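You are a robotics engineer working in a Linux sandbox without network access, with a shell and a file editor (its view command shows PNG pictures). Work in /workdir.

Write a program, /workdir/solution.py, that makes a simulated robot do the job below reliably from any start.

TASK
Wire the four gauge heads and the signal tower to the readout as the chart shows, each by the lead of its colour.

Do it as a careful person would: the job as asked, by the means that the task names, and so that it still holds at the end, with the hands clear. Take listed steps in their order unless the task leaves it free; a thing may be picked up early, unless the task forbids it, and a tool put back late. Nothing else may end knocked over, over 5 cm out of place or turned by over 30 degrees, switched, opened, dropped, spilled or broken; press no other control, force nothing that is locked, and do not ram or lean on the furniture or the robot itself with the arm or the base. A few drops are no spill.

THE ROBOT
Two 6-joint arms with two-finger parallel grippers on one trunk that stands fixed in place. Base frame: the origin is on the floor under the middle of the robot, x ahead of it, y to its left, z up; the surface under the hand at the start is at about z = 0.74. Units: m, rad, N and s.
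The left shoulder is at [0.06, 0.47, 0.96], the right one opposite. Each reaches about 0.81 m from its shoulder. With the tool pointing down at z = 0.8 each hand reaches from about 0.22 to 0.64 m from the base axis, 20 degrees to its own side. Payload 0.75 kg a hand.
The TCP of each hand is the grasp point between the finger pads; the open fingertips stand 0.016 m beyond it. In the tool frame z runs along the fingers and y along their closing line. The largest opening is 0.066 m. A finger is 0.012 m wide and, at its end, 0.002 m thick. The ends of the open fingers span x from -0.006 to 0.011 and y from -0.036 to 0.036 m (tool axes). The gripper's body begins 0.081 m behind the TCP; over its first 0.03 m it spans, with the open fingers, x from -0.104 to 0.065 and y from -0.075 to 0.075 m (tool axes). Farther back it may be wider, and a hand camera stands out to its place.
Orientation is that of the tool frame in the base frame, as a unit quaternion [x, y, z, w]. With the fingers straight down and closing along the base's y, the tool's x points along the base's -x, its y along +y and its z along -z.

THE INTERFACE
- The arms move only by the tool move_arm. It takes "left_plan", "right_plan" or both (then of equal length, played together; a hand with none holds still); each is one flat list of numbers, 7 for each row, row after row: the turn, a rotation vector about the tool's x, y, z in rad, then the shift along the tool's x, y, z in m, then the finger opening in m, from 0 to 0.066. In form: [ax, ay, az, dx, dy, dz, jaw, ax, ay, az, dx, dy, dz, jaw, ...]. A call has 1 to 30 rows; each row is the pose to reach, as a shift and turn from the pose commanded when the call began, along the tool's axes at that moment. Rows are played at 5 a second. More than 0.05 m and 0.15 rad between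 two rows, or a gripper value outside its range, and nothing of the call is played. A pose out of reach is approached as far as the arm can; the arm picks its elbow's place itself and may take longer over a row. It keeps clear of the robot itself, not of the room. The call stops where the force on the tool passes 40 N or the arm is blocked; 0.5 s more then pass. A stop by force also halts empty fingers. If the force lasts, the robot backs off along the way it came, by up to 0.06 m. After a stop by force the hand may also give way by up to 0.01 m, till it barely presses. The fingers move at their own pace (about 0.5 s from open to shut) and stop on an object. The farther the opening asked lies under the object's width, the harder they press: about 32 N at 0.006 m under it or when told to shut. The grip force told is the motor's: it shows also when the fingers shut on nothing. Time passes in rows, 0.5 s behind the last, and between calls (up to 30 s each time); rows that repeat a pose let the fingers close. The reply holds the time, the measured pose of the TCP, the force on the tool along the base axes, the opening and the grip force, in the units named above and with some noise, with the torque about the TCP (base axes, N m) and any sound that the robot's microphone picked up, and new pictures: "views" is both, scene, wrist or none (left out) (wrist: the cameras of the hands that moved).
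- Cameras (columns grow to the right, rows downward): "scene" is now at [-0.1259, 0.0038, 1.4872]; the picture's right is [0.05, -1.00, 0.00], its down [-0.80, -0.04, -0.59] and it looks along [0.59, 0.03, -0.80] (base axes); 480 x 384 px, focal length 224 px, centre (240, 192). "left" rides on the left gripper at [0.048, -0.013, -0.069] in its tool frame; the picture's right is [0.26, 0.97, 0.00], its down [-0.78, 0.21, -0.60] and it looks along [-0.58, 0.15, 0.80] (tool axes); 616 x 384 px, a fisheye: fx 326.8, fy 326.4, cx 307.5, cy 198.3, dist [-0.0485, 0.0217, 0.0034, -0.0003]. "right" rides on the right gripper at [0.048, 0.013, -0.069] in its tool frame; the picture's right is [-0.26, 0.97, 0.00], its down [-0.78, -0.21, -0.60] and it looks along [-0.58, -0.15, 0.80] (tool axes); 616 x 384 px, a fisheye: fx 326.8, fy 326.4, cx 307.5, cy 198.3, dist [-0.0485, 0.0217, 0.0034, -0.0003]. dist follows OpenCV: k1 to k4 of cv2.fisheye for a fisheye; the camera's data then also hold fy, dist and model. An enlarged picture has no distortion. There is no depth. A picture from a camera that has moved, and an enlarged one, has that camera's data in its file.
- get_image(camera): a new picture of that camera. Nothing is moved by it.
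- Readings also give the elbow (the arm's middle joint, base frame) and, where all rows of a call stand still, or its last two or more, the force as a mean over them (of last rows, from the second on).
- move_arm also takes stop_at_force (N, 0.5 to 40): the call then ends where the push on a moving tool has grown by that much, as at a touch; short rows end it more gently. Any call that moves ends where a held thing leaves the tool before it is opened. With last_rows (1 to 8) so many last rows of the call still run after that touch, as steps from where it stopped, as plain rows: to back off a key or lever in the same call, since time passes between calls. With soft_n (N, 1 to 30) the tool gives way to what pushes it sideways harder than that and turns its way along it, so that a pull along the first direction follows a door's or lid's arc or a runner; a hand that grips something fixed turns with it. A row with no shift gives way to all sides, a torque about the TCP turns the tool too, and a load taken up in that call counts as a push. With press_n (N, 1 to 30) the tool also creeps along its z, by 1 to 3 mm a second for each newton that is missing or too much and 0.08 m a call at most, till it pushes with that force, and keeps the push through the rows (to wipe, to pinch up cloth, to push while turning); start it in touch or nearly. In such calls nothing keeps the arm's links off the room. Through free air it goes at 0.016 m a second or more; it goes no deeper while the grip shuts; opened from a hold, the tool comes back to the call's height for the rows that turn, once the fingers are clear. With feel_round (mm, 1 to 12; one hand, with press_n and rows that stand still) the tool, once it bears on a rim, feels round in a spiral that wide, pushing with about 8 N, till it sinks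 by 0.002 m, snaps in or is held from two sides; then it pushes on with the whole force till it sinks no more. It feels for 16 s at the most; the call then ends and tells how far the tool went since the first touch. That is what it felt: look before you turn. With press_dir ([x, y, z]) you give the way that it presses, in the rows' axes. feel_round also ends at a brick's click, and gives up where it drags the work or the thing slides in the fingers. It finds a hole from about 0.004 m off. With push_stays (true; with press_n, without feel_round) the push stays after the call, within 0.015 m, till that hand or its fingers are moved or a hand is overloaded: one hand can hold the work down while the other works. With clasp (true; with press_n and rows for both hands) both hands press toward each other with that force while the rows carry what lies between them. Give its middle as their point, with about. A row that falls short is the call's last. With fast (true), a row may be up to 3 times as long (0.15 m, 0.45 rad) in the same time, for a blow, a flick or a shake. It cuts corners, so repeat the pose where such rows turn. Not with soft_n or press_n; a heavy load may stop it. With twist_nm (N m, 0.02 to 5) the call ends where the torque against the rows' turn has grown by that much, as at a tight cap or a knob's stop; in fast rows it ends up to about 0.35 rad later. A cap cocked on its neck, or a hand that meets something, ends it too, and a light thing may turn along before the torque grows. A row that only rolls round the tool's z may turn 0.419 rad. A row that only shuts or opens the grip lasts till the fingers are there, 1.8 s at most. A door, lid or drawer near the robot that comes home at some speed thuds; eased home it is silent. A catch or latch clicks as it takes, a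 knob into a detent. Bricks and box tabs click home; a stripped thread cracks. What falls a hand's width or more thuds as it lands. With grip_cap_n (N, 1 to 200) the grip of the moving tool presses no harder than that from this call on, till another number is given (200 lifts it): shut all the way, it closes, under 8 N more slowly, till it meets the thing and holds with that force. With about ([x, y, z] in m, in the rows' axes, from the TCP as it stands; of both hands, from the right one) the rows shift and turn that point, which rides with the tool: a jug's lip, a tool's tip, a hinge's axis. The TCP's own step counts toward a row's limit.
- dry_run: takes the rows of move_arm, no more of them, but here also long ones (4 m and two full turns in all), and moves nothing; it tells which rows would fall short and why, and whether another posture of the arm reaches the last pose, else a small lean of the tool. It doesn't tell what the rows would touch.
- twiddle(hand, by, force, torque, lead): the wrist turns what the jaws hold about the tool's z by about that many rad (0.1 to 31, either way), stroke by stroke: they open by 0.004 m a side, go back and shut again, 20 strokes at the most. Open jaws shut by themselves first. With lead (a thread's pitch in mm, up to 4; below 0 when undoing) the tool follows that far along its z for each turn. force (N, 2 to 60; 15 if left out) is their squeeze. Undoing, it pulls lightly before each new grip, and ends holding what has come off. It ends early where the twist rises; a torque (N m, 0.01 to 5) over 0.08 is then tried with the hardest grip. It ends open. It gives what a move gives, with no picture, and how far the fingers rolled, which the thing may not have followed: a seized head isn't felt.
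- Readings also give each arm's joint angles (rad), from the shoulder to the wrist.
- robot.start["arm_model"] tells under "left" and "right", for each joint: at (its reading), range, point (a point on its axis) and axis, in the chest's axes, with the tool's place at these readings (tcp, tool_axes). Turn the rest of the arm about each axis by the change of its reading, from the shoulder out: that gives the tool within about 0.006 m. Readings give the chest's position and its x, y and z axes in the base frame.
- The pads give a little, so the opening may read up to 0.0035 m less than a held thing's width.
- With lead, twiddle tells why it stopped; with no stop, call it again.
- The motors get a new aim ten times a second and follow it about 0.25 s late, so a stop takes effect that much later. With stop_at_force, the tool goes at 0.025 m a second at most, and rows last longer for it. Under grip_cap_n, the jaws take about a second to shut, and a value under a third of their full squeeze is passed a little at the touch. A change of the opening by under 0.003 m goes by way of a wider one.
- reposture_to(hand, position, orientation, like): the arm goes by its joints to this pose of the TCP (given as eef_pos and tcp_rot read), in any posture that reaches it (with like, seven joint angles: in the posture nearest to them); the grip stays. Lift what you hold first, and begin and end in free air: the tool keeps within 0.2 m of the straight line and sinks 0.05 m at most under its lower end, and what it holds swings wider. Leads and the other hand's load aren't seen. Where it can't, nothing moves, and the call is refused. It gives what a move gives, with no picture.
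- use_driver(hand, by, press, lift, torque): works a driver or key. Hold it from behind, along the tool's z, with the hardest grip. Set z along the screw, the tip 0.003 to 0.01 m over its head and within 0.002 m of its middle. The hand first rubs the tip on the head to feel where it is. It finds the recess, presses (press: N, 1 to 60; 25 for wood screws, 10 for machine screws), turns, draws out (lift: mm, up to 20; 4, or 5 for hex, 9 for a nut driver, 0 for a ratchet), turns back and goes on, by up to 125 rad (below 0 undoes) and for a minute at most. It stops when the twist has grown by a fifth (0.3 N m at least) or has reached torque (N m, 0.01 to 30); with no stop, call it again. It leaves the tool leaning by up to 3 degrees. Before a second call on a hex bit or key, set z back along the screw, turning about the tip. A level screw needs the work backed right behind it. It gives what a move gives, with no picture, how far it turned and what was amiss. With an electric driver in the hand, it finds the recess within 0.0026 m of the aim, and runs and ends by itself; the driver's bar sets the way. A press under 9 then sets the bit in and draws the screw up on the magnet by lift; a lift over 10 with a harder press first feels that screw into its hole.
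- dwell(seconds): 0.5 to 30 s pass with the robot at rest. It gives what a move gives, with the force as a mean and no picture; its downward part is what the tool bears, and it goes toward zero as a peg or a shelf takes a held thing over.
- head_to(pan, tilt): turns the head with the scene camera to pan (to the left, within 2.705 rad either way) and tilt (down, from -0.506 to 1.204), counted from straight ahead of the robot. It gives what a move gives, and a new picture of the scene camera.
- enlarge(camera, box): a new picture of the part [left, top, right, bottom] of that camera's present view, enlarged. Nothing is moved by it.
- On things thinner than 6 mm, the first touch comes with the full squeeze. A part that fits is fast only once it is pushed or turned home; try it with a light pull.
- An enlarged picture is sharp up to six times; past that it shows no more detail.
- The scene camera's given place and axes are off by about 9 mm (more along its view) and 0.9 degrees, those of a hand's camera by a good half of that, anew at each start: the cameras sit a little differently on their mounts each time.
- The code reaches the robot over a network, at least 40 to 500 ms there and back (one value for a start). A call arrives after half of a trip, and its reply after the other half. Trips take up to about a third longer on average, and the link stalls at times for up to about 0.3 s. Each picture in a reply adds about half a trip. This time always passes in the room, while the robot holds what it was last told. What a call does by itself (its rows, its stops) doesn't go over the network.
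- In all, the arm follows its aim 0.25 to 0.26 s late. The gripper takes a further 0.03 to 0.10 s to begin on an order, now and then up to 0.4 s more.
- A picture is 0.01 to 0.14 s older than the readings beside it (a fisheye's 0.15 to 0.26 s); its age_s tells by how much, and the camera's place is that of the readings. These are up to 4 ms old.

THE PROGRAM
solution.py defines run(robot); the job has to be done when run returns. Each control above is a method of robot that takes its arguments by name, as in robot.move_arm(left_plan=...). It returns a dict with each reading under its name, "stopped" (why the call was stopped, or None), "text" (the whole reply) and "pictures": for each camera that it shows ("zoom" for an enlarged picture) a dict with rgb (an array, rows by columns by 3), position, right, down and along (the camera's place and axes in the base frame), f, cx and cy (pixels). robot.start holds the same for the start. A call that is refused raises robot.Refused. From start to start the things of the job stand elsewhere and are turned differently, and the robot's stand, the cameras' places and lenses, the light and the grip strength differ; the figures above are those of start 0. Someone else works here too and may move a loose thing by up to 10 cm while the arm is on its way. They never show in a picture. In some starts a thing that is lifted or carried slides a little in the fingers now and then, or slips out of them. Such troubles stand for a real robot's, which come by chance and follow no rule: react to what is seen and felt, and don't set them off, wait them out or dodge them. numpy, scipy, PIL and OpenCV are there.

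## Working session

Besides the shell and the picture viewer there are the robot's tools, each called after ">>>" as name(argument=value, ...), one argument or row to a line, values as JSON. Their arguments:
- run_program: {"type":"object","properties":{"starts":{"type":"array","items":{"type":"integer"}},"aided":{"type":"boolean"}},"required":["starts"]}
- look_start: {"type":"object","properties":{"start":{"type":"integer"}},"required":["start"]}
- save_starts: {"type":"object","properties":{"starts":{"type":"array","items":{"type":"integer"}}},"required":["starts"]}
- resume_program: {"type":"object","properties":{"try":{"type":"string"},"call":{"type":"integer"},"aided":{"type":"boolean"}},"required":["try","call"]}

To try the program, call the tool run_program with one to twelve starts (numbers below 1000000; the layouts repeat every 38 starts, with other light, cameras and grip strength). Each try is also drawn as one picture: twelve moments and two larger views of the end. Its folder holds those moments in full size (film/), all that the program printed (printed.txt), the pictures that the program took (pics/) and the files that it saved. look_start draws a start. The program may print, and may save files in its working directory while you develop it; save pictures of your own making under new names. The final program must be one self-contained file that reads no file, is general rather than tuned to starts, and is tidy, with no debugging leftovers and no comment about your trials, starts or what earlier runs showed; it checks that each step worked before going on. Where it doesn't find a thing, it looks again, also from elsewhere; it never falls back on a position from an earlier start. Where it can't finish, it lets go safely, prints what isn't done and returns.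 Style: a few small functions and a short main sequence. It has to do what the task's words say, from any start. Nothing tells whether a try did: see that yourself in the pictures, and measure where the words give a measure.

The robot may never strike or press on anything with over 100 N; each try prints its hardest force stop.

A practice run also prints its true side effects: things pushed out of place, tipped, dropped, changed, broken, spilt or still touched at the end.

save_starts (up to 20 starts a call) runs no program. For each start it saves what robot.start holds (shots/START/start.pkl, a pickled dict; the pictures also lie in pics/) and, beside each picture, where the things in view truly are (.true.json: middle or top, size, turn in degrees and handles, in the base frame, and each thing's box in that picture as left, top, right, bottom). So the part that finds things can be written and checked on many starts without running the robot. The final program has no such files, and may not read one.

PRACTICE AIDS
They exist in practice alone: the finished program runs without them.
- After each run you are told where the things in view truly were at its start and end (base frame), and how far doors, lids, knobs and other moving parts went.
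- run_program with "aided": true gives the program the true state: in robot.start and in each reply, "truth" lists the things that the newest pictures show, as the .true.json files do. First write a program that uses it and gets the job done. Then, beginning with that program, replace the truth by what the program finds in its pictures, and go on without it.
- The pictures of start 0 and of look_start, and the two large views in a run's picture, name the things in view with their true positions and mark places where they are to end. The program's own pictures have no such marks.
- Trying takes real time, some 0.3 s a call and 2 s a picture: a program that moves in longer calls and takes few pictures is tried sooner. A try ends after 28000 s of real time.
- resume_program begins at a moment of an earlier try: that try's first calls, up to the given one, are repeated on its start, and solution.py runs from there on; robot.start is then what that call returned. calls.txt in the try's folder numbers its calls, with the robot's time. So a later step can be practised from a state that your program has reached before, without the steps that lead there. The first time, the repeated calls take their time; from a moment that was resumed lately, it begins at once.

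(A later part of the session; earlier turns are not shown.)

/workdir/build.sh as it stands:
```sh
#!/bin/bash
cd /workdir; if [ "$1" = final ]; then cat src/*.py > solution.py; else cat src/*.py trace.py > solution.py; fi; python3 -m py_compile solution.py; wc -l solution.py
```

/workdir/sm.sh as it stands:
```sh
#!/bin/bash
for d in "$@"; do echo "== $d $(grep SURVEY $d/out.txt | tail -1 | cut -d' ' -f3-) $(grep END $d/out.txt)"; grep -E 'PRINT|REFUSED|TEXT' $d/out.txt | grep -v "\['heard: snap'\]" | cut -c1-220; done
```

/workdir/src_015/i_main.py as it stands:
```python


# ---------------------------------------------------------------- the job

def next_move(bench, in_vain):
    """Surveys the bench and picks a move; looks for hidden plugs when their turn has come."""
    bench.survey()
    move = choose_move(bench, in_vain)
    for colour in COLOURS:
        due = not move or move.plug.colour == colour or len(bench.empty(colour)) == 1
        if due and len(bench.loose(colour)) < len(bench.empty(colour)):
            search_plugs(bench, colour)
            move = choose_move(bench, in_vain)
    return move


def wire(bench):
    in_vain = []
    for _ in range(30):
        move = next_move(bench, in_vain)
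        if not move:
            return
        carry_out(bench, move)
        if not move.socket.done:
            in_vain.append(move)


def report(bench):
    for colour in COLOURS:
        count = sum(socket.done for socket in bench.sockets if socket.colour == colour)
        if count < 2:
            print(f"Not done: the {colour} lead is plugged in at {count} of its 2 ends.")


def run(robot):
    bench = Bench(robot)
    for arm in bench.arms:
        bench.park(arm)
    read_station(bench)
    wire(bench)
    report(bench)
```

```bash
cd /workdir && cat src/f_plan.py src/g_job.py
```

```text
# ---------------------------------------------------------------- choosing what to do next

STANDOFF = 0.014
PLUG_POINTS = lattice((PIN, 0, -0.015, -0.03, -0.045), (-0.006, 0.006), (-0.007,))
FINGER_ROOM = lattice(np.linspace(-0.024, -0.006, 7), (-0.016, -0.012, 0.012, 0.016))
# The hand's poses in the plug's frame, each with what it costs: for plugging in, and for shifting.
GRIPS = [(abs(tilt - 23) / 20, pose(-back, 0, -0.0044, tilt=tilt))
         for tilt, back in ((23, 0.02), (15, 0.021), (29, 0.019), (36, 0.018))]
ANY_GRIPS = [(cost + (yaw > 0), pose(-BODY / 2, yaw=yaw) @ pose(BODY / 2) @ grip) for yaw in (0, 180)
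             for cost, grip in GRIPS + [(1, pose(-0.018, 0, -0.0044))]]


@dataclass(eq=False)
class Hold:
    """How an arm holds a plug at one place; at is the plug's frame there, rolled with the hand."""
    cost: float
    arm: Arm
    grip: np.ndarray
    at: np.ndarray
    roll: float


@dataclass(eq=False)
class Move:
    """What is done with a plug next, on its way to a socket: connect, hand_over or tug."""
    cost: float
    action: Callable
    plug: Plug
    pick: Hold
    place: Hold
    socket: Socket


def holds(arms, grips, at, approach, rolls, boxes, opening=AJAR):
    """For each grip and arm, the best lean round a frame's x axis with which the hand fits there."""
    steps = np.array([[at @ frame((np.radians(roll), 0, 0)) @ step for step in approach] for roll in rolls])
    boxes = [box for box in boxes if clearance(at[None, :3, 3], [box]) < 0.2]
    for cost, grip in grips:
        hands = steps @ grip
        points = hand_points(opening) @ hands[..., :3, :3].swapaxes(2, 3) + hands[..., None, :3, 3]
        rooms = np.broadcast_to(clearance(points.reshape(len(rolls), -1, 3), boxes), len(rolls))
        costs = cost + 3 * ramp(rooms, 0.012, 0) ** 2 + (np.array(rolls) / max(rolls)) ** 2
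        for arm in arms:
            for k in np.argsort(costs):
                if rooms[k] > 0.001 and all(arm.posture(hand) is not None for hand in hands[k]):
                    yield Hold(costs[k], arm, grip, at @ pose(roll=rolls[k]), rolls[k])
                    break


def cheapest(options):
    return min(options, key=lambda option: option.cost, default=None)


def bench_holds(arms, grips, at, boxes):
    return holds(arms, grips, at, (pose(), pose(z=0.045)), range(-24, 25, 8), boxes)


def socket_holds(arms, at, boxes):
    approach = (pose(-0.004), pose(-PIN - STANDOFF))
    free = clearance(apply(at @ approach[1], PLUG_POINTS), boxes) > 0.001
    return holds(arms, GRIPS, at, approach, range(-48, 49, 8), boxes) if free else []


def tangle(plug):
    """How much other leads lie on a plug, or where the fingers come down beside it."""
    top = plug.top
    total = top.mean(top.clutter, plug.at, FINGER_ROOM)
    for colour in set(COLOURS) - {plug.colour}:
        rear = -0.025 if colour == "black" else -0.045
        total += 2 * top.mean(top.maps[colour], plug.at, lattice(np.linspace(rear, 0.012, 20), (-0.002, 0, 0.002)))
    return total


def route(bench, colour):
    """Roughly the curve in which a lead lies once both its ends are in."""
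    a, b = ([socket.at for socket in bench.sockets if socket.colour == colour] * 2)[:2]
    t = np.linspace(0, 1, 30)
    weights = np.transpose([(1 - t) ** 3, 3 * t * (1 - t) ** 2, 3 * t ** 2 * (1 - t), t ** 3])
    curves = [weights @ np.vstack([apply(a, ends), apply(b, ends[::-1])])[:, :2]
              for bulge in np.arange(0.1, 0.4, 0.01) for ends in [lattice((-BODY - BOOT, -bulge), (0,))]]
    return min((curve.astype(np.float32) for curve in curves), key=lambda c: abs(cv2.arcLength(c, False) - CABLE))


def hindrance(bench, colour):
    """How much a lead, once it is in, would lie on the other leads' plugs and before their sockets."""
    curve = route(bench, colour)
    plugs = [cv2.pointPolygonTest(curve, middle_of(plug.at)[:2], True) for plug in bench.plugs if plug.colour != colour]
    sockets = [cv2.pointPolygonTest(curve, apply(socket.at, (-0.03, 0, 0))[:2], True)
               for socket in bench.sockets if socket.colour != colour and not socket.done]
    tautness = np.linalg.norm(curve[0] - curve[-1]) / CABLE
    return tautness * (ramp(np.array(plugs), -0.08, -0.01).sum() + ramp(np.abs(sockets), 0.04, 0.02).sum())


def stopover(bench, move):
    """A free place on the bench where one hand can lay the plug for the one that plugs it in."""
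    boxes, around = bench.obstacles(), lattice(np.linspace(-0.045, 0.025, 24), np.linspace(-0.025, 0.025, 17))
    anchors = [s.at @ pose(-0.05) for s in bench.sockets if s.done and s.colour == move.plug.colour]

    def cost(spot):
        turn = np.linalg.norm(turn_of(inverse(move.plug.at) @ spot))
        return (12 * (1 - bench.top.mean(bench.top.bare, spot, around)) + 0.4 * turn
                + 2 * distance(spot, move.plug.at) + 4 * abs(spot[1, 3] - move.socket.at[1, 3]))

    spots = [pose(x, y, TABLE_Z + PLUG_RADIUS, yaw) for x, y, yaw
             in lattice(np.arange(0.28, 0.5, 0.03), np.arange(-0.42, 0.43, 0.03), range(-90, 91, 30))]
    spots = [spot for spot in spots if 0.04 < distance(spot, move.plug.at) < 0.45
             and all(distance(spot, anchor) < 0.7 * CABLE for anchor in anchors)]
    for spot in sorted(spots, key=cost):
        if clearance(apply(spot, PLUG_POINTS), boxes) > 0.05:
            ways = [cheapest(holds([hold.arm], [(0, hold.grip)], spot, (pose(), pose(0.015, 0, 0.045)), (0, -8, 8), boxes))
                    for hold in (move.pick, move.place)]
            if all(ways):
                return ways[0]
    return None


def cable_of(plug):
    """Frames along the cable that leaves a plug, x pointing back to the plug."""
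    def shown(at):
        return plug.top.mean(plug.top.maps[plug.colour], at, lattice(np.linspace(-0.016, -0.002, 8), (-0.001, 0.001)))

    at = plug.at @ pose(-BODY - BOOT)
    while shown(at := max((at @ pose(yaw=yaw) for yaw in range(-30, 31, 5)), key=shown)) > 0.35:
        at = at @ pose(-0.007)
        yield at


def tugs(bench, plug):
    """Moves that draw a plug by its cable out of where it lies."""
    boxes, top = bench.obstacles(), plug.top
    for at in itertools.islice(cable_of(plug), 0, 16, 2):
        pick = cheapest(bench_holds(bench.arms, ANY_GRIPS, at @ pose(z=-0.005), boxes))
        for yaw, length in itertools.product((-50, -25, 0, 25, 50), (0.05, 0.07, 0.09) if pick else ()):
            shift = frame(place=-length * (at @ pose(yaw=yaw))[:3, 0])
            place = cheapest(holds([pick.arm], [(0, pick.grip)], shift @ at, [pose()], (0, -16, 16), boxes))
            if place:
                cramp = ramp(clearance(apply(shift @ plug.at, PLUG_POINTS), boxes), 0.06, 0.01)
                clutter = tangle(Plug(shift @ plug.at, plug.colour, top)) + top.mean(top.clutter, at, FINGER_ROOM)
                cost = 3.5 + (pick.cost + place.cost) / 2 + 8 * clutter + 3 * cramp + abs(yaw) / 80
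                yield Move(cost + 5 * distance(at, plug.at), tug, plug, pick, place, bench.empty(plug.colour)[0])


def plug_moves(bench, plug, ways):
    """All moves for one plug; ways holds for each empty socket how a hand fits there."""
    moves, picks = [], list(bench_holds(bench.arms, ANY_GRIPS, plug.at, bench.obstacles()))
    for socket in bench.empty(plug.colour):
        beneath = sum(ramp(distance(other.at, socket.at @ pose(-0.04)), 0.08, 0.04)
                      for other in bench.plugs if other is not plug)
        cost = 4 * distance(plug.at, socket.at) + 3 * beneath + 12 * tangle(plug)
        for pick, place in itertools.product(picks, ways[socket]):
            direct = pick.arm is place.arm and np.allclose(pick.grip, place.grip)
            moves.append(Move(cost + pick.cost + place.cost + 2.5 * (not direct),
                              connect if direct else hand_over, plug, pick, place, socket))
    return moves + list(tugs(bench, plug) if any(map(ways.get, bench.empty(plug.colour))) else [])


def repetition(move, earlier):
    """How much a move is like an earlier one that left its socket empty."""
    if move.plug.colour != earlier.plug.colour or move.action is not earlier.action:
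        return 0
    return (0.5 * (move.socket is earlier.socket) + 0.5 * (move.pick.arm is earlier.pick.arm)
            + 0.5 * (move.pick.grip is earlier.pick.grip) + 1.5 * (distance(move.pick.at, earlier.pick.at) < 0.01)
            + 1.0 * (move.action is not connect))


def lead_order(bench):
    """The colours still to do: a lead that is begun comes first, then what hinders least."""
    def cost(colour):
        missing = max(len(bench.empty(colour)) - len(bench.loose(colour)), 0)
        return (20 * len(bench.empty(colour)) + 3 * hindrance(bench, colour)
                + 5 * sum(map(tangle, bench.loose(colour))) + missing)

    return sorted(filter(bench.empty, COLOURS), key=cost)


def choose_move(bench, colour, in_vain):
    """The best next move for one lead, or None."""
    ways = {socket: list(socket_holds(bench.arms, socket.at, bench.obstacles())) for socket in bench.empty(colour)}
    moves = []
    for plug in bench.loose(colour):
        for move in plug_moves(bench, plug, ways):
            move.cost += sum(repetition(move, earlier) for earlier in in_vain)
            moves.append(move)
    stuck = set()
    for move in sorted(moves, key=lambda move: move.cost):
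        if move.action is not hand_over:
            return move
        if (move.plug, move.pick.arm, move.place.arm) not in stuck:
            stuck.add((move.plug, move.pick.arm, move.place.arm))
            move.place = stopover(bench, move)
            if move.place:
                return move
    return None


# ---------------------------------------------------------------- handling a plug

CARRY_Z = SOCKET_Z + 0.025
NUDGES = ((0, 0.0003), (0, 0.0003), (0, 0.0018), (0, -0.0015), (0.0017, 0), (-0.0017, 0))


def see_held(arm, colour, held):
    """A close view of the held plug, and its pose in the hand."""
    if not 0.009 < arm.opening < 0.017:
        raise Setback(f"the fingers do not hold the {colour} plug")
    view = arm.look_at((arm.hand @ held)[:3, 3], 0.06)
    for doubt in (1, 2.5):
        spread = (0, 0.07 * doubt, 0.03, 0.003 * doubt, 0.001, 0.002 * doubt)
        at, found = fit_plug(view, colour, arm.hand @ held, spread)
        if found > 0.5 / doubt ** 0.4:
            return view, inverse(arm.hand) @ at
    raise Setback(f"the {colour} plug sits badly between the fingers")


def pick_up(bench, move):
    """Takes the plug off the bench; returns its pose in the hand."""
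    arm, colour, at = move.pick.arm, move.plug.colour, move.plug.at

    def above(height):
        return at @ pose(roll=move.pick.roll) @ pose(z=height) @ move.pick.grip

    arm.jaw = AJAR - 0.0002 * abs(move.pick.roll)
    bench.travel(arm, above(0.045))
    for height, doubt in ((0.03, 0.005), (0.018, 0.002)):
        arm.go(above(height), learn=0.7)
        view = arm.look_at(middle_of(at), 0.085)
        at, found = fit_plug(view, colour, at, (0, 0.03, 20 * doubt, doubt, doubt, 0.002))
        if found < 0.4:
            raise Setback(f"the {colour} plug is not where it was")
        at = levelled(at)
    arm.go(above(0.009), learn=0.5)
    arm.go(above(0))
    arm.grip(SHUT)
    arm.go(above(0.04), learn=0.7)
    return see_held(arm, colour, inverse(move.pick.grip))[1]


def lay_down(bench, hold):
    bench.travel(hold.arm, pose(z=0.002) @ hold.at @ hold.grip, CARRY_Z, apply(inverse(hold.grip), PLUG_POINTS))


def hand_before(move, held, gap, nudge=(0, 0)):
    """The hand's pose when the tip of the pin is that far in front of the socket."""
    return move.socket.at @ pose(-PIN - gap, *nudge, roll=move.place.roll) @ inverse(held)


def depth_in(move, held):
    return (inverse(move.socket.at) @ move.place.arm.hand @ held)[0, 3] + PIN


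def line_up(move, held):
    """Brings the pin close before the socket, by sight of both; returns the plug's pose in the hand."""
    arm, socket, seen = move.place.arm, move.socket, False
    for gap in (0.011, 0.007):
        view, held = see_held(arm, socket.colour, held)
        doubt = 0.0015 if seen else 0.004
        at, found = fit_ring(view, socket.ring, socket.at, (0, 0, 0.05, doubt, doubt, 0.7 * doubt))
        if found > 0.42:
            socket.at, seen = at, True
        arm.go(hand_before(move, held, gap), learn=0.6)
    if not seen:
        socket.lost = True
        raise Setback(f"the socket for the {socket.colour} plug is not where it was")
    if distance(arm.hand, hand_before(move, held, gap)) > 0.007:
        raise Setback(f"something holds the {socket.colour} plug back")
    if clearance(apply(pose(roll=move.place.roll) @ inverse(held), hand_points(arm.opening)),
                 [(np.eye(4), *(socket.shape or [READOUT_SHAPE])[0])]) < 0:
        raise Setback(f"the {socket.colour} plug is held too near its pin")
    return held


def enter(move, held, nudge):
    """Sets the pin in the hole with little force; False if it has missed."""
    arm = move.place.arm
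    arm.go(hand_before(move, held, 0.003, nudge), learn=0.4)
    arm.follow([hand_before(move, held, gap, nudge) for gap in (0.001, -0.001, -0.002, -0.003, -0.005, -0.008)])
    return depth_in(move, held) > 0.003


def push_home(move, held):
    """Pushes harder and harder till the click, bearing down a little so that the device stays."""
    arm, axis = move.place.arm, move.socket.at[:3, 0]
    path = [frame(place=(PIN - short - depth_in(move, held)) * axis) @ arm.hand for short in (0.004, 0)]
    for force in (7, 9.5, 12, 14, 16, 18, 21):
        arm.follow(path, push=force * (axis - (0, 0, 0.25)))
        if arm.clicked:
            return
        if depth_in(move, held) > PIN + 0.006:
            break
    raise Setback(f"the {move.socket.colour} plug did not click")


def connect(bench, move):
    arm, socket, held = move.place.arm, move.socket, pick_up(bench, move)
    bench.travel(arm, hand_before(move, held, STANDOFF), CARRY_Z, apply(held, PLUG_POINTS))
    for nudge in NUDGES:
        try:
            held = line_up(move, held)
            if enter(move, held, nudge):
                push_home(move, held)
                socket.at[:2, 3], socket.done = (arm.hand @ held)[:2, 3], True
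                return
        finally:
            if not socket.done:
                arm.go(hand_before(move, held, STANDOFF))
    raise Setback(f"the {socket.colour} plug did not find its socket")


def hand_over(bench, move):
    pick_up(bench, move)
    lay_down(bench, move.place)


def tug(bench, move):
    arm, hand = move.pick.arm, move.pick.at @ move.pick.grip
    arm.jaw = AJAR - 0.005
    bench.travel(arm, pose(z=0.04) @ hand)
    arm.go(pose(z=0.015) @ hand, learn=0.7)
    arm.go(hand)
    arm.grip(SHUT)
    arm.go(pose(z=0.012) @ hand)
    if not arm.holding:
        raise Setback(f"the fingers missed the {move.plug.colour} cable")
    arm.go(pose(z=0.005) @ move.place.at @ move.place.grip)


def withdraw(bench, arm):
    """Eases off, lets go and takes the hand out of the way."""
    for _ in range(3):
        with suppress(Setback):
            if arm.holding:
                arm.go(arm.hand)
                arm.grip(AJAR)
            arm.go(arm.hand @ pose(z=0.035))
            bench.park(arm)
            return


def carry_out(bench, move):
    arm, lags = move.pick.arm, move.pick.arm.lags
    try:
        move.action(bench, move)
    except Setback as setback:
        print(f"Looking again: {setback}.")
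        arm.lags = lags
        if arm.holding:
            with suppress(Setback):
                lay_down(bench, move.pick)
    withdraw(bench, arm)
```

```bash
cd /workdir && cat src/h_room.py src/i_main.py trace.py
```

```text
# ---------------------------------------------------------------- making room before a socket

FEET_RADIUS = 0.047
MOST_SHIFT, MOST_TURN = 0.04, np.radians(21)
BRUSHING = SHUT - 0.005                    # fingers reckoned this thin may brush past a housing
# The shut hand's poses just off a frame that lies on a housing's side, x pointing into it.
TOUCHES = [(abs(tilt - 30) / 60, pose(-0.009 + min(tilt, 0) / 3000, tilt=tilt) @ pose(yaw=spin) @ pose(-0.0045))
           for tilt in (-10, 0, 10, 20, 35, 50) for spin in (-90, 90)]


@dataclass(eq=False)
class Shove:
    """The fingertips slide a head along the bench, to the pose `to`."""
    cost: float
    head: Socket
    touch: Hold
    shift: np.ndarray
    to: np.ndarray


def slid(at, contact, shift):
    """Where a head on four feet ends when a fingertip that touches it moves by that much."""
    step = shift / 4
    for k in range(4):
        middle = apply(at, HEAD_MIDDLE)
        lever = (contact + k * step - middle) * (1, 1, 0)
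        slide = (FEET_RADIUS ** 2 * step + lever * (lever @ step)) / (FEET_RADIUS ** 2 + lever @ lever)
        at = frame(np.cross(lever, slide) / FEET_RADIUS ** 2, middle + slide) @ frame(place=-middle) @ at
    return at


def straying(head, at):
    """The shares of the allowed shift and turn that a head has used up at this pose."""
    change = inverse(head.at if head.origin is None else head.origin) @ at
    return np.array([np.linalg.norm(apply(change, HEAD_MIDDLE) - HEAD_MIDDLE) / MOST_SHIFT,
                     np.linalg.norm(turn_of(change)) / MOST_TURN])


def places_after(plan):
    return {shove.head: shove.to for shove in plan}


def shoves(bench, head, moved):
    """All the ways to slide a head a little without its meeting anything."""
    at, (depth, half, _), boxes = moved.get(head, head.at), head.shape[0][1], bench.obstacles(moved)
    footprint = lattice(np.linspace(0, depth, 10), np.linspace(-half, half, 10))
    others = [box for box in boxes if box[0] is not at and distance(box[0], at) < 0.3]
    plugs = [(plug.at, *PLUG_SHAPE) for plug in bench.plugs if distance(plug.at, at) < 0.2]
    for yaw, along in itertools.product((0, 90, 180, 270), (-1, -0.5, 0, 0.5, 1)):
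        out, wide = (half, depth / 2) if yaw % 180 else (depth / 2, half)
        spot = at @ pose(depth / 2, 0, -0.01, yaw) @ pose(-out, along * (wide - 0.012))
        touch = cheapest(holds(bench.arms, TOUCHES, spot, [pose()], range(-56, 57, 8), [TABLE, *boxes], BRUSHING))
        for slant, length in itertools.product((-20, 0, 20), (0.012, 0.02, 0.028, 0.036, 0.044) if touch else ()):
            shift = length * (spot @ pose(yaw=slant))[:3, 0]
            to, hand = slid(at, spot[:3, 3], shift), frame(place=shift) @ touch.at @ touch.grip
            if (straying(head, to).max() < 1 and clearance(apply(to, footprint), others) > 0.004
                    and clearance(apply(hand, hand_points(BRUSHING)), others) > 0
                    and touch.arm.posture(hand) is not None):
                crowding = 2 * ramp(clearance(apply(to, footprint), plugs), 0.04, 0.02)
                yield Shove(0.4 + touch.cost / 3 + (slant / 50) ** 2 + crowding, head, touch, shift, to)


def tightness(bench, head, moved):
    """What it costs to plug in at a head; infinite where the hand does not fit."""
    hold = cheapest(socket_holds(bench.arms, moved.get(head, head.at), bench.obstacles(moved)))
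    return hold.cost if hold else np.inf


@cache
def swept_points():
    """For each of several leans: points on the hand and its plug as they stand before a socket."""
    points = np.vstack([apply(GRIPS[0][1], hand_points(AJAR)), PLUG_POINTS])
    return np.array([apply(pose(-PIN - STANDOFF, roll=roll), points) for roll in range(-48, 49, 12)])


def blockage(bench, head, moved):
    """A measure like tightness that goes on growing where the hand does not fit."""
    at = moved.get(head, head.at)
    boxes = [box for box in bench.devices(moved) if 0 < distance(box[0], at) < 0.25]
    points = apply(at, swept_points())
    gaps = clearance(points[:, :, None], [TABLE, *boxes])
    reach = np.min([np.linalg.norm(points - arm.points[1], axis=2).mean(1) for arm in bench.arms], 0)
    return np.min(np.sqrt(np.maximum(1 - gaps / 0.012, 0).sum(1)) + 6 * ramp(reach, 0.56, 0.68))


def choose_shoves(bench, head):
    """The few shoves that best clear the way to a head's socket."""
    near = [other for other in bench.heads if distance(other.at, head.at @ pose(-0.08)) < 0.14]

    def effort(plan):
        return (sum(shove.cost for shove in plan)
                + sum(sum(straying(other, at) ** 4) for other, at in places_after(plan).items()))

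    def outcome(plan):
        return effort(plan) + 2 * sum(min(tightness(bench, other, places_after(plan)), 12)
                                      for other in near if not other.done)

    plans, best = [[]], [[]]
    for _ in range(4):
        longer = sorted((plan + [shove] for plan in best for other in near
                         for shove in shoves(bench, other, places_after(plan))),
                        key=lambda plan: effort(plan) + 2 * blockage(bench, head, places_after(plan)))
        unlike = {}
        for plan in longer:
            unlike.setdefault((plan[-1].head, round(yaw_of(plan[-1].touch.at) / 90), plan[0].head), plan)
        best = list(unlike.values())[:4]
        plans = [min(plans + best + longer[:25], key=outcome)]
        best = [plan for plan in best if effort(plan) + 2 < outcome(plans[0])]
    return plans[0]


def slide_head(bench, shove):
    """Pushes low on the housing, harder till it gives, and stops at the planned place."""
    arm, hand = shove.touch.arm, shove.touch.at @ shove.touch.grip
    arm.jaw = SHUT
    bench.travel(arm, hand @ pose(z=0.04), CARRY_Z)
    for height in (0.025, 0.014):
        arm.go(hand @ pose(z=height), learn=0.6)
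    arm.go(hand)
    gap = clearance(apply(hand, hand_points(SHUT)), [(shove.head.at, *shove.head.shape[0])])
    hand = frame(place=gap * shove.touch.at[:3, 0]) @ hand
    if shove.head.origin is None:
        shove.head.origin = shove.head.at
    shove.head.lost, way, length, force = True, unit(shove.shift), np.linalg.norm(shove.shift), 4
    while (gone := (arm.hand - hand)[:3, 3] @ way) < length - 0.003:
        if force > 30:
            raise Setback("a head in the way does not give")
        steps = min(max(gone, 0) + 0.006, length) - np.array([0.004, 0])
        arm.follow([frame(place=step * way) @ hand for step in steps], push=force * (way - (0, 0, 0.1)))
        force += 2 * ((arm.hand - hand)[:3, 3] @ way < gone + 0.003)
    shove.head.at = shove.to
    arm.go(frame(place=-0.005 * shove.touch.at[:3, 0]) @ arm.hand)


def make_room(bench):
    """Slides a head a little aside where there is no room before a socket; False if none had to."""
    for head in bench.heads:
        if not head.done and head.patience > 0 and tightness(bench, head, {}) > 1.5:
            plan = choose_shoves(bench, head)
            head.patience -= 1 if plan else 4
            if plan:
                try:
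                    slide_head(bench, plan[0])
                except Setback as setback:
                    print(f"Looking again: {setback}.")
                withdraw(bench, plan[0].touch.arm)
                return True
    return False


# ---------------------------------------------------------------- the job

MOST_MOVES = 36


def next_move(bench, in_vain):
    """The next move of the first lead that has one; a lead that keeps failing waits till last."""
    for colour in sorted(lead_order(bench), key=lambda c: sum(move.plug.colour == c for move in in_vain) // 6):
        search_plugs(bench, colour)
        if move := choose_move(bench, colour, in_vain):
            return move
    return None


def wire(bench):
    in_vain = []
    for _ in range(MOST_MOVES):
        bench.survey()
        search_heads(bench)
        if make_room(bench):
            continue
        move = next_move(bench, in_vain)
        if not move:
            return
        carry_out(bench, move)
        if not move.socket.done:
            in_vain.append(move)


def report(bench):
    for colour in COLOURS:
        count = sum(socket.done for socket in bench.sockets if socket.colour == colour)
        if count < 2:
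            print(f"Not done: the {colour} lead is plugged in at {count} of its 2 ends.")


def run(robot):
    bench = Bench(robot)
    for _ in range(3):
        try:
            if not any(socket.colour for socket in bench.sockets):
                read_station(bench)
            wire(bench)
            break
        except (Setback, robot.Refused) as setback:
            print(f"Beginning anew: {setback}.")
            for arm in bench.arms:
                withdraw(bench, arm)
    report(bench)


# ================================================================ DEV TRACE (not in the final file)
import pickle, time, traceback, builtins
np.set_printoptions(precision=1, suppress=True, linewidth=200)
_out = open('out.txt', 'w'); _S = {'n': 0, 'img': 0, 't': time.time(), 'last': {}}
def log(*a): builtins.print('[%d]' % _S['n'], *a, file=_out, flush=True)
def print(*a): builtins.print(*a); log('PRINT', *a)
def P(m):
    y, r, t = Rotation.from_matrix(m[:3, :3]).as_euler('ZXY', degrees=True)
    return '(%.1f %.1f %.1f y%.1f r%.1f t%.1f)' % (*m[:3, 3] * 1e3, y, r, -t)
def SH(s): return 'tower' if s.shape == TOWER else 'low' if s.shape == LOW_HEAD else 'tall'
def save(name, rgb):
    _S['img'] += 1; f = 'v%03d_%s.jpg' % (_S['img'], name)
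    cv2.imwrite(f, np.clip(rgb, 0, 255).astype('u1')[..., ::-1], [cv2.IMWRITE_JPEG_QUALITY, 92]); return f
def dump(f, view, *rest):
    d = dict(view.__dict__); d['rgb'] = cv2.imencode('.jpg', np.clip(view.rgb, 0, 255).astype('u1'), [cv2.IMWRITE_JPEG_QUALITY, 97, cv2.IMWRITE_JPEG_SAMPLING_FACTOR, cv2.IMWRITE_JPEG_SAMPLING_FACTOR_444])[1]
    pickle.dump((d, *rest), open(f[:-4] + '.pkl', 'wb'))
def overlay(view, at, pts):
    im = np.clip(view.rgb, 0, 255).astype('u1').copy()
    for p in np.clip(view.project(apply(at, pts)), -1e4, 1e4): cv2.circle(im, tuple(int(x * 8) for x in p), 9, (255, 0, 255), -1, cv2.LINE_AA, 3)
    return im
def wrap(owner, name):
    def deco(f):
        old = owner[name] if isinstance(owner, dict) else getattr(owner, name)
        new = lambda *a, **k: f(old, *a, **k)
        owner.__setitem__(name, new) if isinstance(owner, dict) else setattr(owner, name, new)
    return deco
G = globals()
class Proxy:
    def __init__(s, r): s.r = r; s.start = r.start; s.Refused = r.Refused
    def __getattr__(s, n):
        def call(**k):
            try: o = getattr(s.r, n)(**k)
            except s.r.Refused as e: log('REFUSED', n, e); raise
            _S['n'] += 1; _S['last'].update(o)
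            extra = [l for l in o.get('text', '').split('\n') if l and not l.startswith(('left_', 'right_', 'left joints', 'right joints', 'chest', 'head pan', 'time', 'stops so far'))]
            if extra and n not in ('enlarge', 'get_image', 'reposture_to', 'head_to') or 'heard' in o.get('text', ''): log('TEXT', n, extra)
            return o
        return call
@wrap(G, 'fit_plug')
def _(old, view, colour, guess, spread):
    at, f = old(view, colour, guess, spread)
    if view.rgb.shape[1] < 700 and view.fisheye is None:
        n = save(colour, overlay(view, at, circles((0, PLUG_RADIUS), (-BODY, PLUG_RADIUS), (PIN, .004), (-BODY - BOOT, .0032))[::3])); dump(n, view, colour, guess, spread, at, _S['arm'].hand)
        log('  plug', n, P(at), 'd', P(inverse(guess) @ at), 'f %.2f' % f, 'hand in plug', P(inverse(at) @ _S['arm'].hand))
    return at, f
@wrap(G, 'fit_ring')
def _(old, view, ring, guess, spread):
    at, f = old(view, ring, guess, spread)
    if view.rgb.shape[1] < 700 and view.fisheye is None and spread[5]:
        n = save('ring', overlay(view, at, circles(*[(0, r) for r, _ in ring])[::3])); dump(n, view, len(ring), guess, spread, at, _S['arm'].hand)
        log('  ring%d' % len(ring), n, P(at), 'd', P(inverse(guess) @ at), 'f %.2f' % f)
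    return at, f
@wrap(Arm, 'follow')
def _(old, arm, path, learn=0.0, push=(0, 0, 0)):
    _S['arm'] = arm; old(arm, path, learn, push)
    log('    go', arm.side[0], len(path), P(path[-1]), 'err', (arm.hand - path[-1])[:3, 3] * 1e3, 'F', _S['last'][arm.side + '_force'], arm.opening, 'push %.0f' % np.linalg.norm(push[:2]) if any(push) else '')
@wrap(Bench, 'photograph')
def _(old, b, *a):
    v = old(b, *a); _S['view'] = v; _S['bench'] = b; return v
def state(b): return {'sockets': [(s.at.copy(), len(s.ring), s.word, s.shape, s.colour, s.done) for s in b.sockets], 'errors': [a.errors for a in b.arms], 'mounts': [a.mount for a in b.arms], 'cam': b.camera_error}
@wrap(G, 'read_station')
def _(old, b):
    try: old(b)
    finally: dump(save('station', _S['view'].rgb), _S['view'], state(b))
    log('SOCKETS', [(s.colour, SH(s), P(s.at)) for s in sorted(b.sockets, key=lambda s: -s.at[1, 3])])
    log('CAL cam', np.degrees(b.camera_error[:3]), b.camera_error[3:] * 1e3, *[(np.degrees(a.errors[:6]), a.errors[6:9] * 1e3, np.degrees(a.errors[9:]), a.mount[:3, 3] * 1e3) for a in b.arms])
@wrap(G, 'adjust')
def _(old, b, sightings):
    old(b, sightings)
    log('  adjust', ' '.join('%d:%.2f' % (len(m), np.degrees(max(np.linalg.norm(unit(apply(inverse(a.camera_at(q)), s.at[:3, 3])) - r) for r, s in m))) for a, q, m in sightings))
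@wrap(Bench, 'survey')
def _(old, b):
    old(b); v = _S['view']; im = np.clip(v.rgb, 0, 255).astype('u1').copy()
    for p in b.plugs: cv2.arrowedLine(im, *[tuple(map(int, x)) for x in v.project(apply(p.at, [(-BODY, 0, 0), (PIN, 0, 0)]))], (255, 0, 255), 1, cv2.LINE_AA)
    for s in b.sockets: cv2.line(im, *[tuple(map(int, x)) for x in v.project(apply(s.at, [(-.04, 0, 0), (0, 0, 0)]))], (0, 255, 255) if s.done else (255, 128, 0), 1, cv2.LINE_AA)
    n = save('survey', im); dump(n, v, state(b)); log('SURVEY', n, 'done', sum(s.done for s in b.sockets), 'plugs', len(b.plugs), 't %.0f' % (time.time() - _S['t']))
@wrap(G, 'find_sockets')
def _(old, view):
    r = old(view)
    if view.rgb.shape[1] < 700: n = save('search', view.rgb); dump(n, view); log('  search', n, [(len(s.ring), SH(s), P(s.at)) for s in r])
    return r
@wrap(G, 'assign_colours')
def _(old, b, chart):
    log('CHART', list(chart)); old(b, chart)
@wrap(G, 'carry_out')
def _(old, b, m):
    log('MOVE', m.pick.arm.side, m.plug.colour, P(m.pick.at), 'grip', P(m.pick.grip), m.action.__name__, P(m.place.at), 'costs %.1f %.1f %.1f tangle %.2f' % (m.cost, m.pick.cost, m.place.cost, tangle(m.plug))); return old(b, m)
@wrap(G, 'enter')
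def _(old, m, held, nudge):
    r = old(m, held, nudge); log('  ENTER', r, P(inverse(m.socket.at) @ m.place.arm.hand @ held)); return r
@wrap(G, 'push_home')
def _(old, m, held):
    arm, socket = m.place.arm, m.socket; n = _S['n']
    try: return old(m, held)
    finally: log('  HOME', socket.colour, len(socket.ring), arm.side, P(inverse(socket.at) @ arm.hand @ held), arm.clicked, _S['n'] - n, _S['last'][arm.side + '_force'])
@wrap(G, 'slide_head')
def _(old, b, s):
    log('SHOVE', s.head.colour, P(s.head.at), '->', P(s.to), 'touch', P(s.touch.at), P(s.touch.grip), s.shift[:2] * 1e3); old(b, s)
@wrap(G, 'search_heads')
def _(old, b):
    old(b)
    if any(h.origin is not None for h in b.heads): log('HEADS', *['%s %s %s;' % (h.colour, P(h.at), straying(h, h.at) * (MOST_SHIFT * 1e3, np.degrees(MOST_TURN))) for h in b.heads if h.origin is not None])
@wrap(G, 'run')
def _(old, robot):
    pickle.dump(robot.start, open('start.pkl', 'wb'))
    try: old(Proxy(robot))
    except Exception as e: print('CRASH', repr(e)); log(traceback.format_exc())
    log('END t %.0f' % (time.time() - _S['t']), _S['last'].get('time_s'))
```

```bash
cd /workdir && nproc && ./build.sh
```

```text
2
1644 solution.py
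```

>>> run_program(
  starts=[1,2,5,6,3,18],
)

```text
start 1: the program ran to its end; ended at 670 s after 507 calls; force stops 1, the hardest at 40 N; side effects: none; picture: runs/020_start1/film.png
truly, at the start (base frame, m): blue lead middle [0.376, 0.026, 0.743]; blue plug middle [0.28, 0.122, 0.747], turned -149.0 degrees; blue plug middle [0.316, 0.148, 0.747], turned 46.0 degrees; yellow lead middle [0.475, 0.397, 0.743]; yellow plug middle [0.429, 0.268, 0.747], turned -6.0 degrees; yellow plug middle [0.472, 0.26, 0.747], turned 167.0 degrees; green lead middle [0.27, -0.335, 0.743]; green plug middle [0.313, -0.206, 0.747], turned -26.0 degrees; green plug middle [0.352, -0.227, 0.747], turned -26.0 degrees; red lead middle [0.479, 0.017, 0.743]; red plug middle [0.415, 0.137, 0.747], turned -168.0 degrees; red plug middle [0.457, 0.151, 0.747], turned -169.0 degrees; black lead middle [0.402, -0.241, 0.743]; black plug middle [0.41, -0.105, 0.747], turned 161.0 degrees; black plug middle [0.453, -0.115, 0.747], turned -5.0 degrees; flatness head middle [0.555, -0.249, 0.81], turned -87.0 degrees
truly, at the end (base frame, m): blue lead middle [0.447, 0.246, 0.757]; blue plug middle [0.584, 0.398, 0.77], turned -62.0 degrees; blue plug middle [0.53, 0.108, 0.77], turned -90.0 degrees; yellow lead middle [0.4, 0.221, 0.751]; yellow plug middle [0.527, 0.154, 0.77], turned -89.0 degrees; yellow plug middle [0.533, 0.268, 0.77], turned -4.0 degrees; green lead middle [0.443, -0.12, 0.764]; green plug middle [0.539, 0.016, 0.77], turned -80.0 degrees; green plug middle [0.497, -0.13, 0.77], turned 95.0 degrees; red lead middle [0.456, -0.1, 0.763]; red plug middle [0.535, 0.062, 0.77], turned -68.0 degrees; red plug middle [0.498, -0.252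, 0.77], turned 92.0 degrees; black lead middle [0.436, -0.199, 0.756]; black plug middle [0.543, -0.03, 0.77], turned -83.0 degrees; signal tower middle [0.589, -0.364, 0.814], turned -104.0 degrees
Looking again: out of the right arm's reach.
Looking again: the right arm fell short (stopped in row 1 (right hand): the force on the tool passed its limit at 40 N (the readings are from after the stop); the commanded pose is now the measured one).

start 2: the program ran to its end; ended at 698 s after 581 calls; force stops 1, the hardest at 44 N; side effects: none; picture: runs/020_start2/film.png
truly, at the start (base frame, m): blue lead middle [0.222, -0.018, 0.743]; blue plug middle [0.215, 0.118, 0.747], turned 165.0 degrees; blue plug middle [0.258, 0.113, 0.747], turned 20.0 degrees; yellow lead middle [0.238, 0.379, 0.743]; yellow plug middle [0.239, 0.243, 0.747], turned 15.0 degrees; yellow plug middle [0.282, 0.25, 0.747], turned -173.0 degrees; green lead middle [0.25, -0.214, 0.744]; green plug middle [0.226, -0.079, 0.747], turned 2.0 degrees; green plug middle [0.269, -0.081, 0.747], turned -5.0 degrees; red lead middle [0.411, 0.168, 0.743]; red plug middle [0.408, 0.271, 0.747], turned -146.0 degrees; red plug middle [0.443, 0.297, 0.747], turned -160.0 degrees; black lead middle [0.294, -0.183, 0.743]; black plug middle [0.338, -0.055, 0.747], turned -17.0 degrees; black plug middle [0.377, -0.075, 0.747], turned -7.0 degrees; runout head middle [0.469, -0.092, 0.787], turned -93.0 degrees
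truly, at the end (base frame, m): blue lead middle [0.345, 0.262, 0.754]; blue plug middle [0.401, 0.47, 0.77], turned -68.0 degrees; blue plug middle [0.445, 0.152, 0.77], turned 57.0 degrees; yellow lead middle [0.412, 0.158, 0.772]; yellow plug middle [0.437, 0.197, 0.77], turned -76.0 degrees; green lead middle [0.333, 0.041, 0.755]; green plug middle [0.462, 0.061, 0.77], turned 100.0 degrees; green plug middle [0.41, -0.089, 0.77], turned -94.0 degrees; red lead middle [0.466, -0.037, 0.784]; red plug middle [0.454, 0.107, 0.77], turned -79.0 degrees; red plug middle [0.574, -0.19, 0.771], turned -82.0 degrees; black lead middle [0.393, -0.152, 0.754]; black plug middle [0.469, 0.016, 0.77], turned -79.0 degrees; black plug middle [0.532, -0.293, 0.77], turned 85.0 degrees; thickness head middle [0.456, 0.489, 0.815], turned -71.0 degrees; bore head middle [0.54, 0.331, 0.797], turned -68.0 degrees
Looking again: the left arm fell short (stopped in row 2 (left hand): the force on the tool passed its limit at 44 N (the readings are from after the stop); the commanded pose is now the measured one).
Looking again: something holds the green plug back.
Looking again: the green plug sits badly between the fingers.

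start 5: the program ran to its end; ended at 543 s after 391 calls; force stops 0; side effects: none; picture: runs/020_start5/film.png
truly, at the start (base frame, m): blue lead middle [0.363, 0.071, 0.743]; blue plug middle [0.303, 0.193, 0.747], turned -168.0 degrees; blue plug middle [0.344, 0.206, 0.747], turned 28.0 degrees; yellow lead middle [0.429, 0.336, 0.743]; yellow plug middle [0.404, 0.208, 0.747], turned -11.0 degrees; yellow plug middle [0.446, 0.198, 0.747], turned 165.0 degrees; green lead middle [0.348, -0.351, 0.743]; green plug middle [0.298, -0.225, 0.747], turned -172.0 degrees; green plug middle [0.341, -0.216, 0.747], turned 18.0 degrees; red lead middle [0.333, -0.112, 0.743]; red plug middle [0.387, 0.013, 0.747], turned 141.0 degrees; red plug middle [0.424, -0.011, 0.747], turned 140.0 degrees; black lead middle [0.463, -0.323, 0.743]; black plug middle [0.419, -0.195, 0.747], turned -175.0 degrees; black plug middle [0.462, -0.187, 0.747], turned 16.0 degrees; gauge readout middle [0.539, 0.015, 0.8], turned -87.0 degrees
truly, at the end (base frame, m): blue lead middle [0.389, 0.147, 0.761]; blue plug middle [0.463, 0.057, 0.77], turned -91.0 degrees; blue plug middle [0.455, 0.336, 0.77], turned -74.0 degrees; yellow lead middle [0.374, 0.239, 0.759]; yellow plug middle [0.462, 0.103, 0.77], turned -90.0 degrees; yellow plug middle [0.476, 0.241, 0.77], turned -76.0 degrees; green lead middle [0.464, -0.171, 0.753]; green plug middle [0.514, -0.19, 0.77], turned -91.0 degrees; green plug middle [0.469, -0.034, 0.77], turned -87.0 degrees; red lead middle [0.377, -0.149, 0.758]; red plug middle [0.486, -0.306, 0.77], turned 89.0 degrees; red plug middle [0.466, 0.012, 0.77], turned 92.0 degrees; black lead middle [0.357, -0.183, 0.748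]; black plug middle [0.471, -0.08, 0.77], turned -86.0 degrees; black plug middle [0.473, -0.183, 0.748], turned 142.0 degrees; thickness head middle [0.511, 0.351, 0.815], turned -76.0 degrees
Not done: the black lead is plugged in at 1 of its 2 ends.

start 6: the program ran to its end; ended at 715 s after 456 calls; force stops 1, the hardest at 59 N; side effects: none; picture: runs/020_start6/film.png
truly, at the start (base frame, m): blue lead middle [0.335, 0.042, 0.748]; blue plug middle [0.274, 0.162, 0.747], turned -163.0 degrees; blue plug middle [0.315, 0.175, 0.747], turned 22.0 degrees; yellow lead middle [0.47, 0.373, 0.743]; yellow plug middle [0.381, 0.27, 0.747], turned -27.0 degrees; yellow plug middle [0.418, 0.247, 0.747], turned 145.0 degrees; green lead middle [0.38, -0.321, 0.744]; green plug middle [0.299, -0.213, 0.748], turned -125.0 degrees; green plug middle [0.336, -0.191, 0.748], turned -122.0 degrees; red lead middle [0.311, -0.087, 0.743]; red plug middle [0.373, 0.034, 0.747], turned 138.0 degrees; red plug middle [0.409, 0.007, 0.747], turned 117.0 degrees; black lead middle [0.347, -0.3, 0.744]; black plug middle [0.412, -0.181, 0.747], turned -36.0 degrees; black plug middle [0.446, -0.207, 0.747], turned -39.0 degrees; gauge readout middle [0.531, 0.004, 0.8], turned -94.0 degrees
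truly, at the end (base frame, m): blue lead middle [0.453, 0.197, 0.764]; blue plug middle [0.461, 0.054, 0.77], turned -97.0 degrees; blue plug middle [0.525, 0.363, 0.77], turned 113.0 degrees; yellow lead middle [0.352, 0.136, 0.752]; yellow plug middle [0.464, 0.1, 0.77], turned -94.0 degrees; yellow plug middle [0.477, 0.223, 0.77], turned 97.0 degrees; green lead middle [0.385, -0.146, 0.754]; green plug middle [0.506, -0.185, 0.77], turned 87.0 degrees; green plug middle [0.454, -0.037, 0.77], turned -91.0 degrees; red lead middle [0.376, -0.14, 0.76]; red plug middle [0.493, -0.297, 0.77], turned 81.0 degrees; red plug middle [0.458, 0.009, 0.77], turned 86.0 degrees; black lead middle [0.369, -0.239, 0.754]; black plug middle [0.452, -0.083, 0.77], turned -92.0 degrees; black plug middle [0.495, -0.401, 0.77], turned 67.0 degrees; signal tower middle [0.551, -0.419, 0.814], turned -107.0 degrees
Looking again: the right arm fell short (stopped in row 1 (right hand): the force on the tool passed its limit at 59 N (the readings are from after the stop); the commanded pose is now the measured one).

start 3: the program ran to its end; ended at 732 s after 500 calls; force stops 0; side effects: none; picture: runs/020_start3/film.png
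truly, at the start (base frame, m): blue lead middle [0.266, -0.032, 0.743]; blue plug middle [0.311, 0.097, 0.747], turned -29.0 degrees; blue plug middle [0.35, 0.075, 0.747], turned -28.0 degrees; yellow lead middle [0.443, 0.411, 0.743]; yellow plug middle [0.413, 0.277, 0.747], turned 2.0 degrees; yellow plug middle [0.457, 0.275, 0.747], turned 174.0 degrees; green lead middle [0.298, -0.302, 0.743]; green plug middle [0.264, -0.17, 0.747], turned -180.0 degrees; green plug middle [0.307, -0.166, 0.747], turned 11.0 degrees; red lead middle [0.453, 0.063, 0.743]; red plug middle [0.367, 0.169, 0.747], turned -156.0 degrees; red plug middle [0.406, 0.19, 0.747], turned -158.0 degrees; black lead middle [0.423, -0.264, 0.743]; black plug middle [0.378, -0.136, 0.747], turned -175.0 degrees; black plug middle [0.421, -0.128, 0.747], turned 16.0 degrees; runout head middle [0.53, -0.139, 0.787], turned -94.0 degrees
truly, at the end (base frame, m): blue lead middle [0.43, 0.255, 0.757]; blue plug middle [0.546, 0.424, 0.77], turned -86.0 degrees; blue plug middle [0.516, 0.094, 0.77], turned -95.0 degrees; yellow lead middle [0.393, 0.124, 0.753]; yellow plug middle [0.512, 0.14, 0.77], turned -87.0 degrees; yellow plug middle [0.49, 0.247, 0.77], turned 106.0 degrees; green lead middle [0.383, -0.086, 0.756]; green plug middle [0.522, 0.002, 0.77], turned 92.0 degrees; green plug middle [0.472, -0.135, 0.77], turned -100.0 degrees; red lead middle [0.437, -0.078, 0.762]; red plug middle [0.519, 0.048, 0.77], turned 99.0 degrees; red plug middle [0.468, -0.218, 0.77], turned 64.0 degrees; black lead middle [0.486, -0.201, 0.779]; black plug middle [0.525, -0.044, 0.77], turned -153.0 degrees; thickness head middle [0.602, 0.437, 0.815], turned -77.0 degrees; bore head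 middle [0.547, 0.262, 0.797], turned -76.0 degrees
Looking again: the right arm fell short (stopped in row 3 (right hand): the arm was blocked (hand on something outside); the commanded pose is now the measured one).

start 18: the program ran to its end; ended at 809 s after 690 calls; force stops 0; side effects: none; picture: runs/020_start18/film.png
truly, at the start (base frame, m): blue lead middle [0.335, 0.05, 0.744]; blue plug middle [0.311, 0.184, 0.747], turned 5.0 degrees; blue plug middle [0.357, 0.184, 0.747], turned -180.0 degrees; yellow lead middle [0.504, 0.42, 0.743]; yellow plug middle [0.451, 0.294, 0.747], turned -9.0 degrees; yellow plug middle [0.493, 0.284, 0.747], turned 163.0 degrees; green lead middle [0.26, -0.373, 0.743]; green plug middle [0.288, -0.24, 0.747], turned -21.0 degrees; green plug middle [0.329, -0.256, 0.747], turned -21.0 degrees; red lead middle [0.325, -0.019, 0.745]; red plug middle [0.387, 0.104, 0.747], turned 146.0 degrees; red plug middle [0.424, 0.071, 0.748], turned 154.0 degrees; black lead middle [0.437, -0.288, 0.743]; black plug middle [0.414, -0.154, 0.747], turned 175.0 degrees; black plug middle [0.458, -0.154, 0.747], turned 6.0 degrees; gauge readout middle [0.569, 0.018, 0.8], turned -91.0 degrees
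truly, at the end (base frame, m): blue lead middle [0.495, 0.163, 0.775]; blue plug middle [0.593, 0.343, 0.77], turned -83.0 degrees; blue plug middle [0.497, 0.065, 0.77], turned 91.0 degrees; yellow lead middle [0.398, 0.169, 0.753]; yellow plug middle [0.498, 0.111, 0.77], turned -92.0 degrees; yellow plug middle [0.555, 0.208, 0.77], turned 103.0 degrees; green lead middle [0.441, -0.161, 0.757]; green plug middle [0.499, -0.181, 0.77], turned -97.0 degrees; green plug middle [0.496, -0.027, 0.77], turned -87.0 degrees; red lead middle [0.435, -0.111, 0.773]; red plug middle [0.515, -0.298, 0.77], turned 86.0 degrees; red plug middle [0.497, 0.019, 0.77], turned 83.0 degrees; black lead middle [0.416, -0.202, 0.747]; black plug middle [0.407, -0.148, 0.748], turned -41.0 degrees; black plug middle [0.494, -0.073, 0.77], turned 75.0 degrees
Looking again: the right arm fell short (stopped in row 3 (right hand): the arm was blocked; the commanded pose is now the measured one).
Looking again: the right arm fell short (stopped in row 3 (right hand): the arm was blocked; the commanded pose is now the measured one).
Looking again: the right arm fell short (stopped in row 3 (right hand): the arm was blocked (hand on something outside); the commanded pose is now the measured one).
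Looking again: the right arm fell short (stopped in row 3 (right hand): the arm was blocked; the commanded pose is now the measured one).
Looking again: the right arm fell short (stopped in row 3 (right hand): the arm was blocked; the commanded pose is now the measured one).
Looking again: the right arm fell short (stopped in row 3 (right hand): the arm was blocked; the commanded pose is now the measured one).
Looking again: the right arm fell short (stopped in row 3 (right hand): the arm was blocked (hand on something outside); the commanded pose is now the measured one).
Looking again: the right arm fell short (stopped in row 3 (right hand): the arm was blocked (hand on something outside); the commanded pose is now the measured one).
Looking again: the blue plug is held too near its pin.
Looking again: the socket for the blue plug is not where it was.
Not done: the black lead is plugged in at 1 of its 2 ends.
```

```bash
cd /workdir && ./sm.sh runs/020_start{1,2,5,6,3,18}
```

```text
== runs/020_start1 v099_survey.jpg done 10 plugs 0 t 793 [507] END t 793 666.1
[135] PRINT Looking again: out of the right arm's reach.
[292] TEXT move_arm ['stopped in row 1 (right hand): the force on the tool passed its limit at 40 N (the readings are from after the stop); the commanded pose is now the measured one']
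[292] PRINT Looking again: the right arm fell short (stopped in row 1 (right hand): the force on the tool passed its limit at 40 N (the readings are from after the stop); the commanded pose is now the measured one).
== runs/020_start2 v120_survey.jpg done 10 plugs 0 t 930 [581] END t 930 696.6
[166] TEXT move_arm ['stopped in row 2 (left hand): the force on the tool passed its limit at 44 N (the readings are from after the stop); the commanded pose is now the measured one']
[166] PRINT Looking again: the left arm fell short (stopped in row 2 (left hand): the force on the tool passed its limit at 44 N (the readings are from after the stop); the commanded pose is now the measured one).
[274] PRINT Looking again: something holds the green plug back.
[299] PRINT Looking again: the green plug sits badly between the fingers.
== runs/020_start5 v080_survey.jpg done 9 plugs 1 t 670 [391] END t 670 539.4
[391] PRINT Not done: the black lead is plugged in at 1 of its 2 ends.
== runs/020_start6 v093_survey.jpg done 10 plugs 0 t 803 [456] END t 803 708.6
[254] TEXT move_arm ['stopped in row 1 (right hand): the force on the tool passed its limit at 59 N (the readings are from after the stop); the commanded pose is now the measured one']
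[254] PRINT Looking again: the right arm fell short (stopped in row 1 (right hand): the force on the tool passed its limit at 59 N (the readings are from after the stop); the commanded pose is now the measured one).
== runs/020_start3 v102_survey.jpg done 10 plugs 0 t 861 [500] END t 861 727.0
[107] TEXT move_arm ['stopped in row 3 (right hand): the arm was blocked (hand on something outside); the commanded pose is now the measured one']
[107] PRINT Looking again: the right arm fell short (stopped in row 3 (right hand): the arm was blocked (hand on something outside); the commanded pose is now the measured one).
[449] TEXT move_arm ['left hand out of reach, approached as far as the arm can: row 1 (row 1: joint 2 at its end (1 is at the shoulder); short by 0.006 m and 0.017 rad)']
== runs/020_start18 v140_survey.jpg done 9 plugs 1 t 1056 [690] END t 1056 808.4
[78] TEXT move_arm ['stopped in row 3 (right hand): the arm was blocked; the commanded pose is now the measured one']
[78] PRINT Looking again: the right arm fell short (stopped in row 3 (right hand): the arm was blocked; the commanded pose is now the measured one).
[101] TEXT move_arm ['stopped in row 3 (right hand): the arm was blocked; the commanded pose is now the measured one']
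[101] PRINT Looking again: the right arm fell short (stopped in row 3 (right hand): the arm was blocked; the commanded pose is now the measured one).
[124] TEXT move_arm ['stopped in row 3 (right hand): the arm was blocked (hand on something outside); the commanded pose is now the measured one']
[124] PRINT Looking again: the right arm fell short (stopped in row 3 (right hand): the arm was blocked (hand on something outside); the commanded pose is now the measured one).
[147] TEXT move_arm ['stopped in row 3 (right hand): the arm was blocked; the commanded pose is now the measured one']
[147] PRINT Looking again: the right arm fell short (stopped in row 3 (right hand): the arm was blocked; the commanded pose is now the measured one).
[170] TEXT move_arm ['stopped in row 3 (right hand): the arm was blocked; the commanded pose is now the measured one']
[170] PRINT Looking again: the right arm fell short (stopped in row 3 (right hand): the arm was blocked; the commanded pose is now the measured one).
[193] TEXT move_arm ['stopped in row 3 (right hand): the arm was blocked; the commanded pose is now the measured one']
[193] PRINT Looking again: the right arm fell short (stopped in row 3 (right hand): the arm was blocked; the commanded pose is now the measured one).
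[216] TEXT move_arm ['stopped in row 3 (right hand): the arm was blocked (hand on something outside); the commanded pose is now the measured one']
[216] PRINT Looking again: the right arm fell short (stopped in row 3 (right hand): the arm was blocked (hand on something outside); the commanded pose is now the measured one).
[239] TEXT move_arm ['stopped in row 3 (right hand): the arm was blocked (hand on something outside); the commanded pose is now the measured one']
[239] PRINT Looking again: the right arm fell short (stopped in row 3 (right hand): the arm was blocked (hand on something outside); the commanded pose is now the measured one).
[499] PRINT Looking again: the blue plug is held too near its pin.
[588] PRINT Looking again: the socket for the blue plug is not where it was.
[690] PRINT Not done: the black lead is plugged in at 1 of its 2 ends.
```

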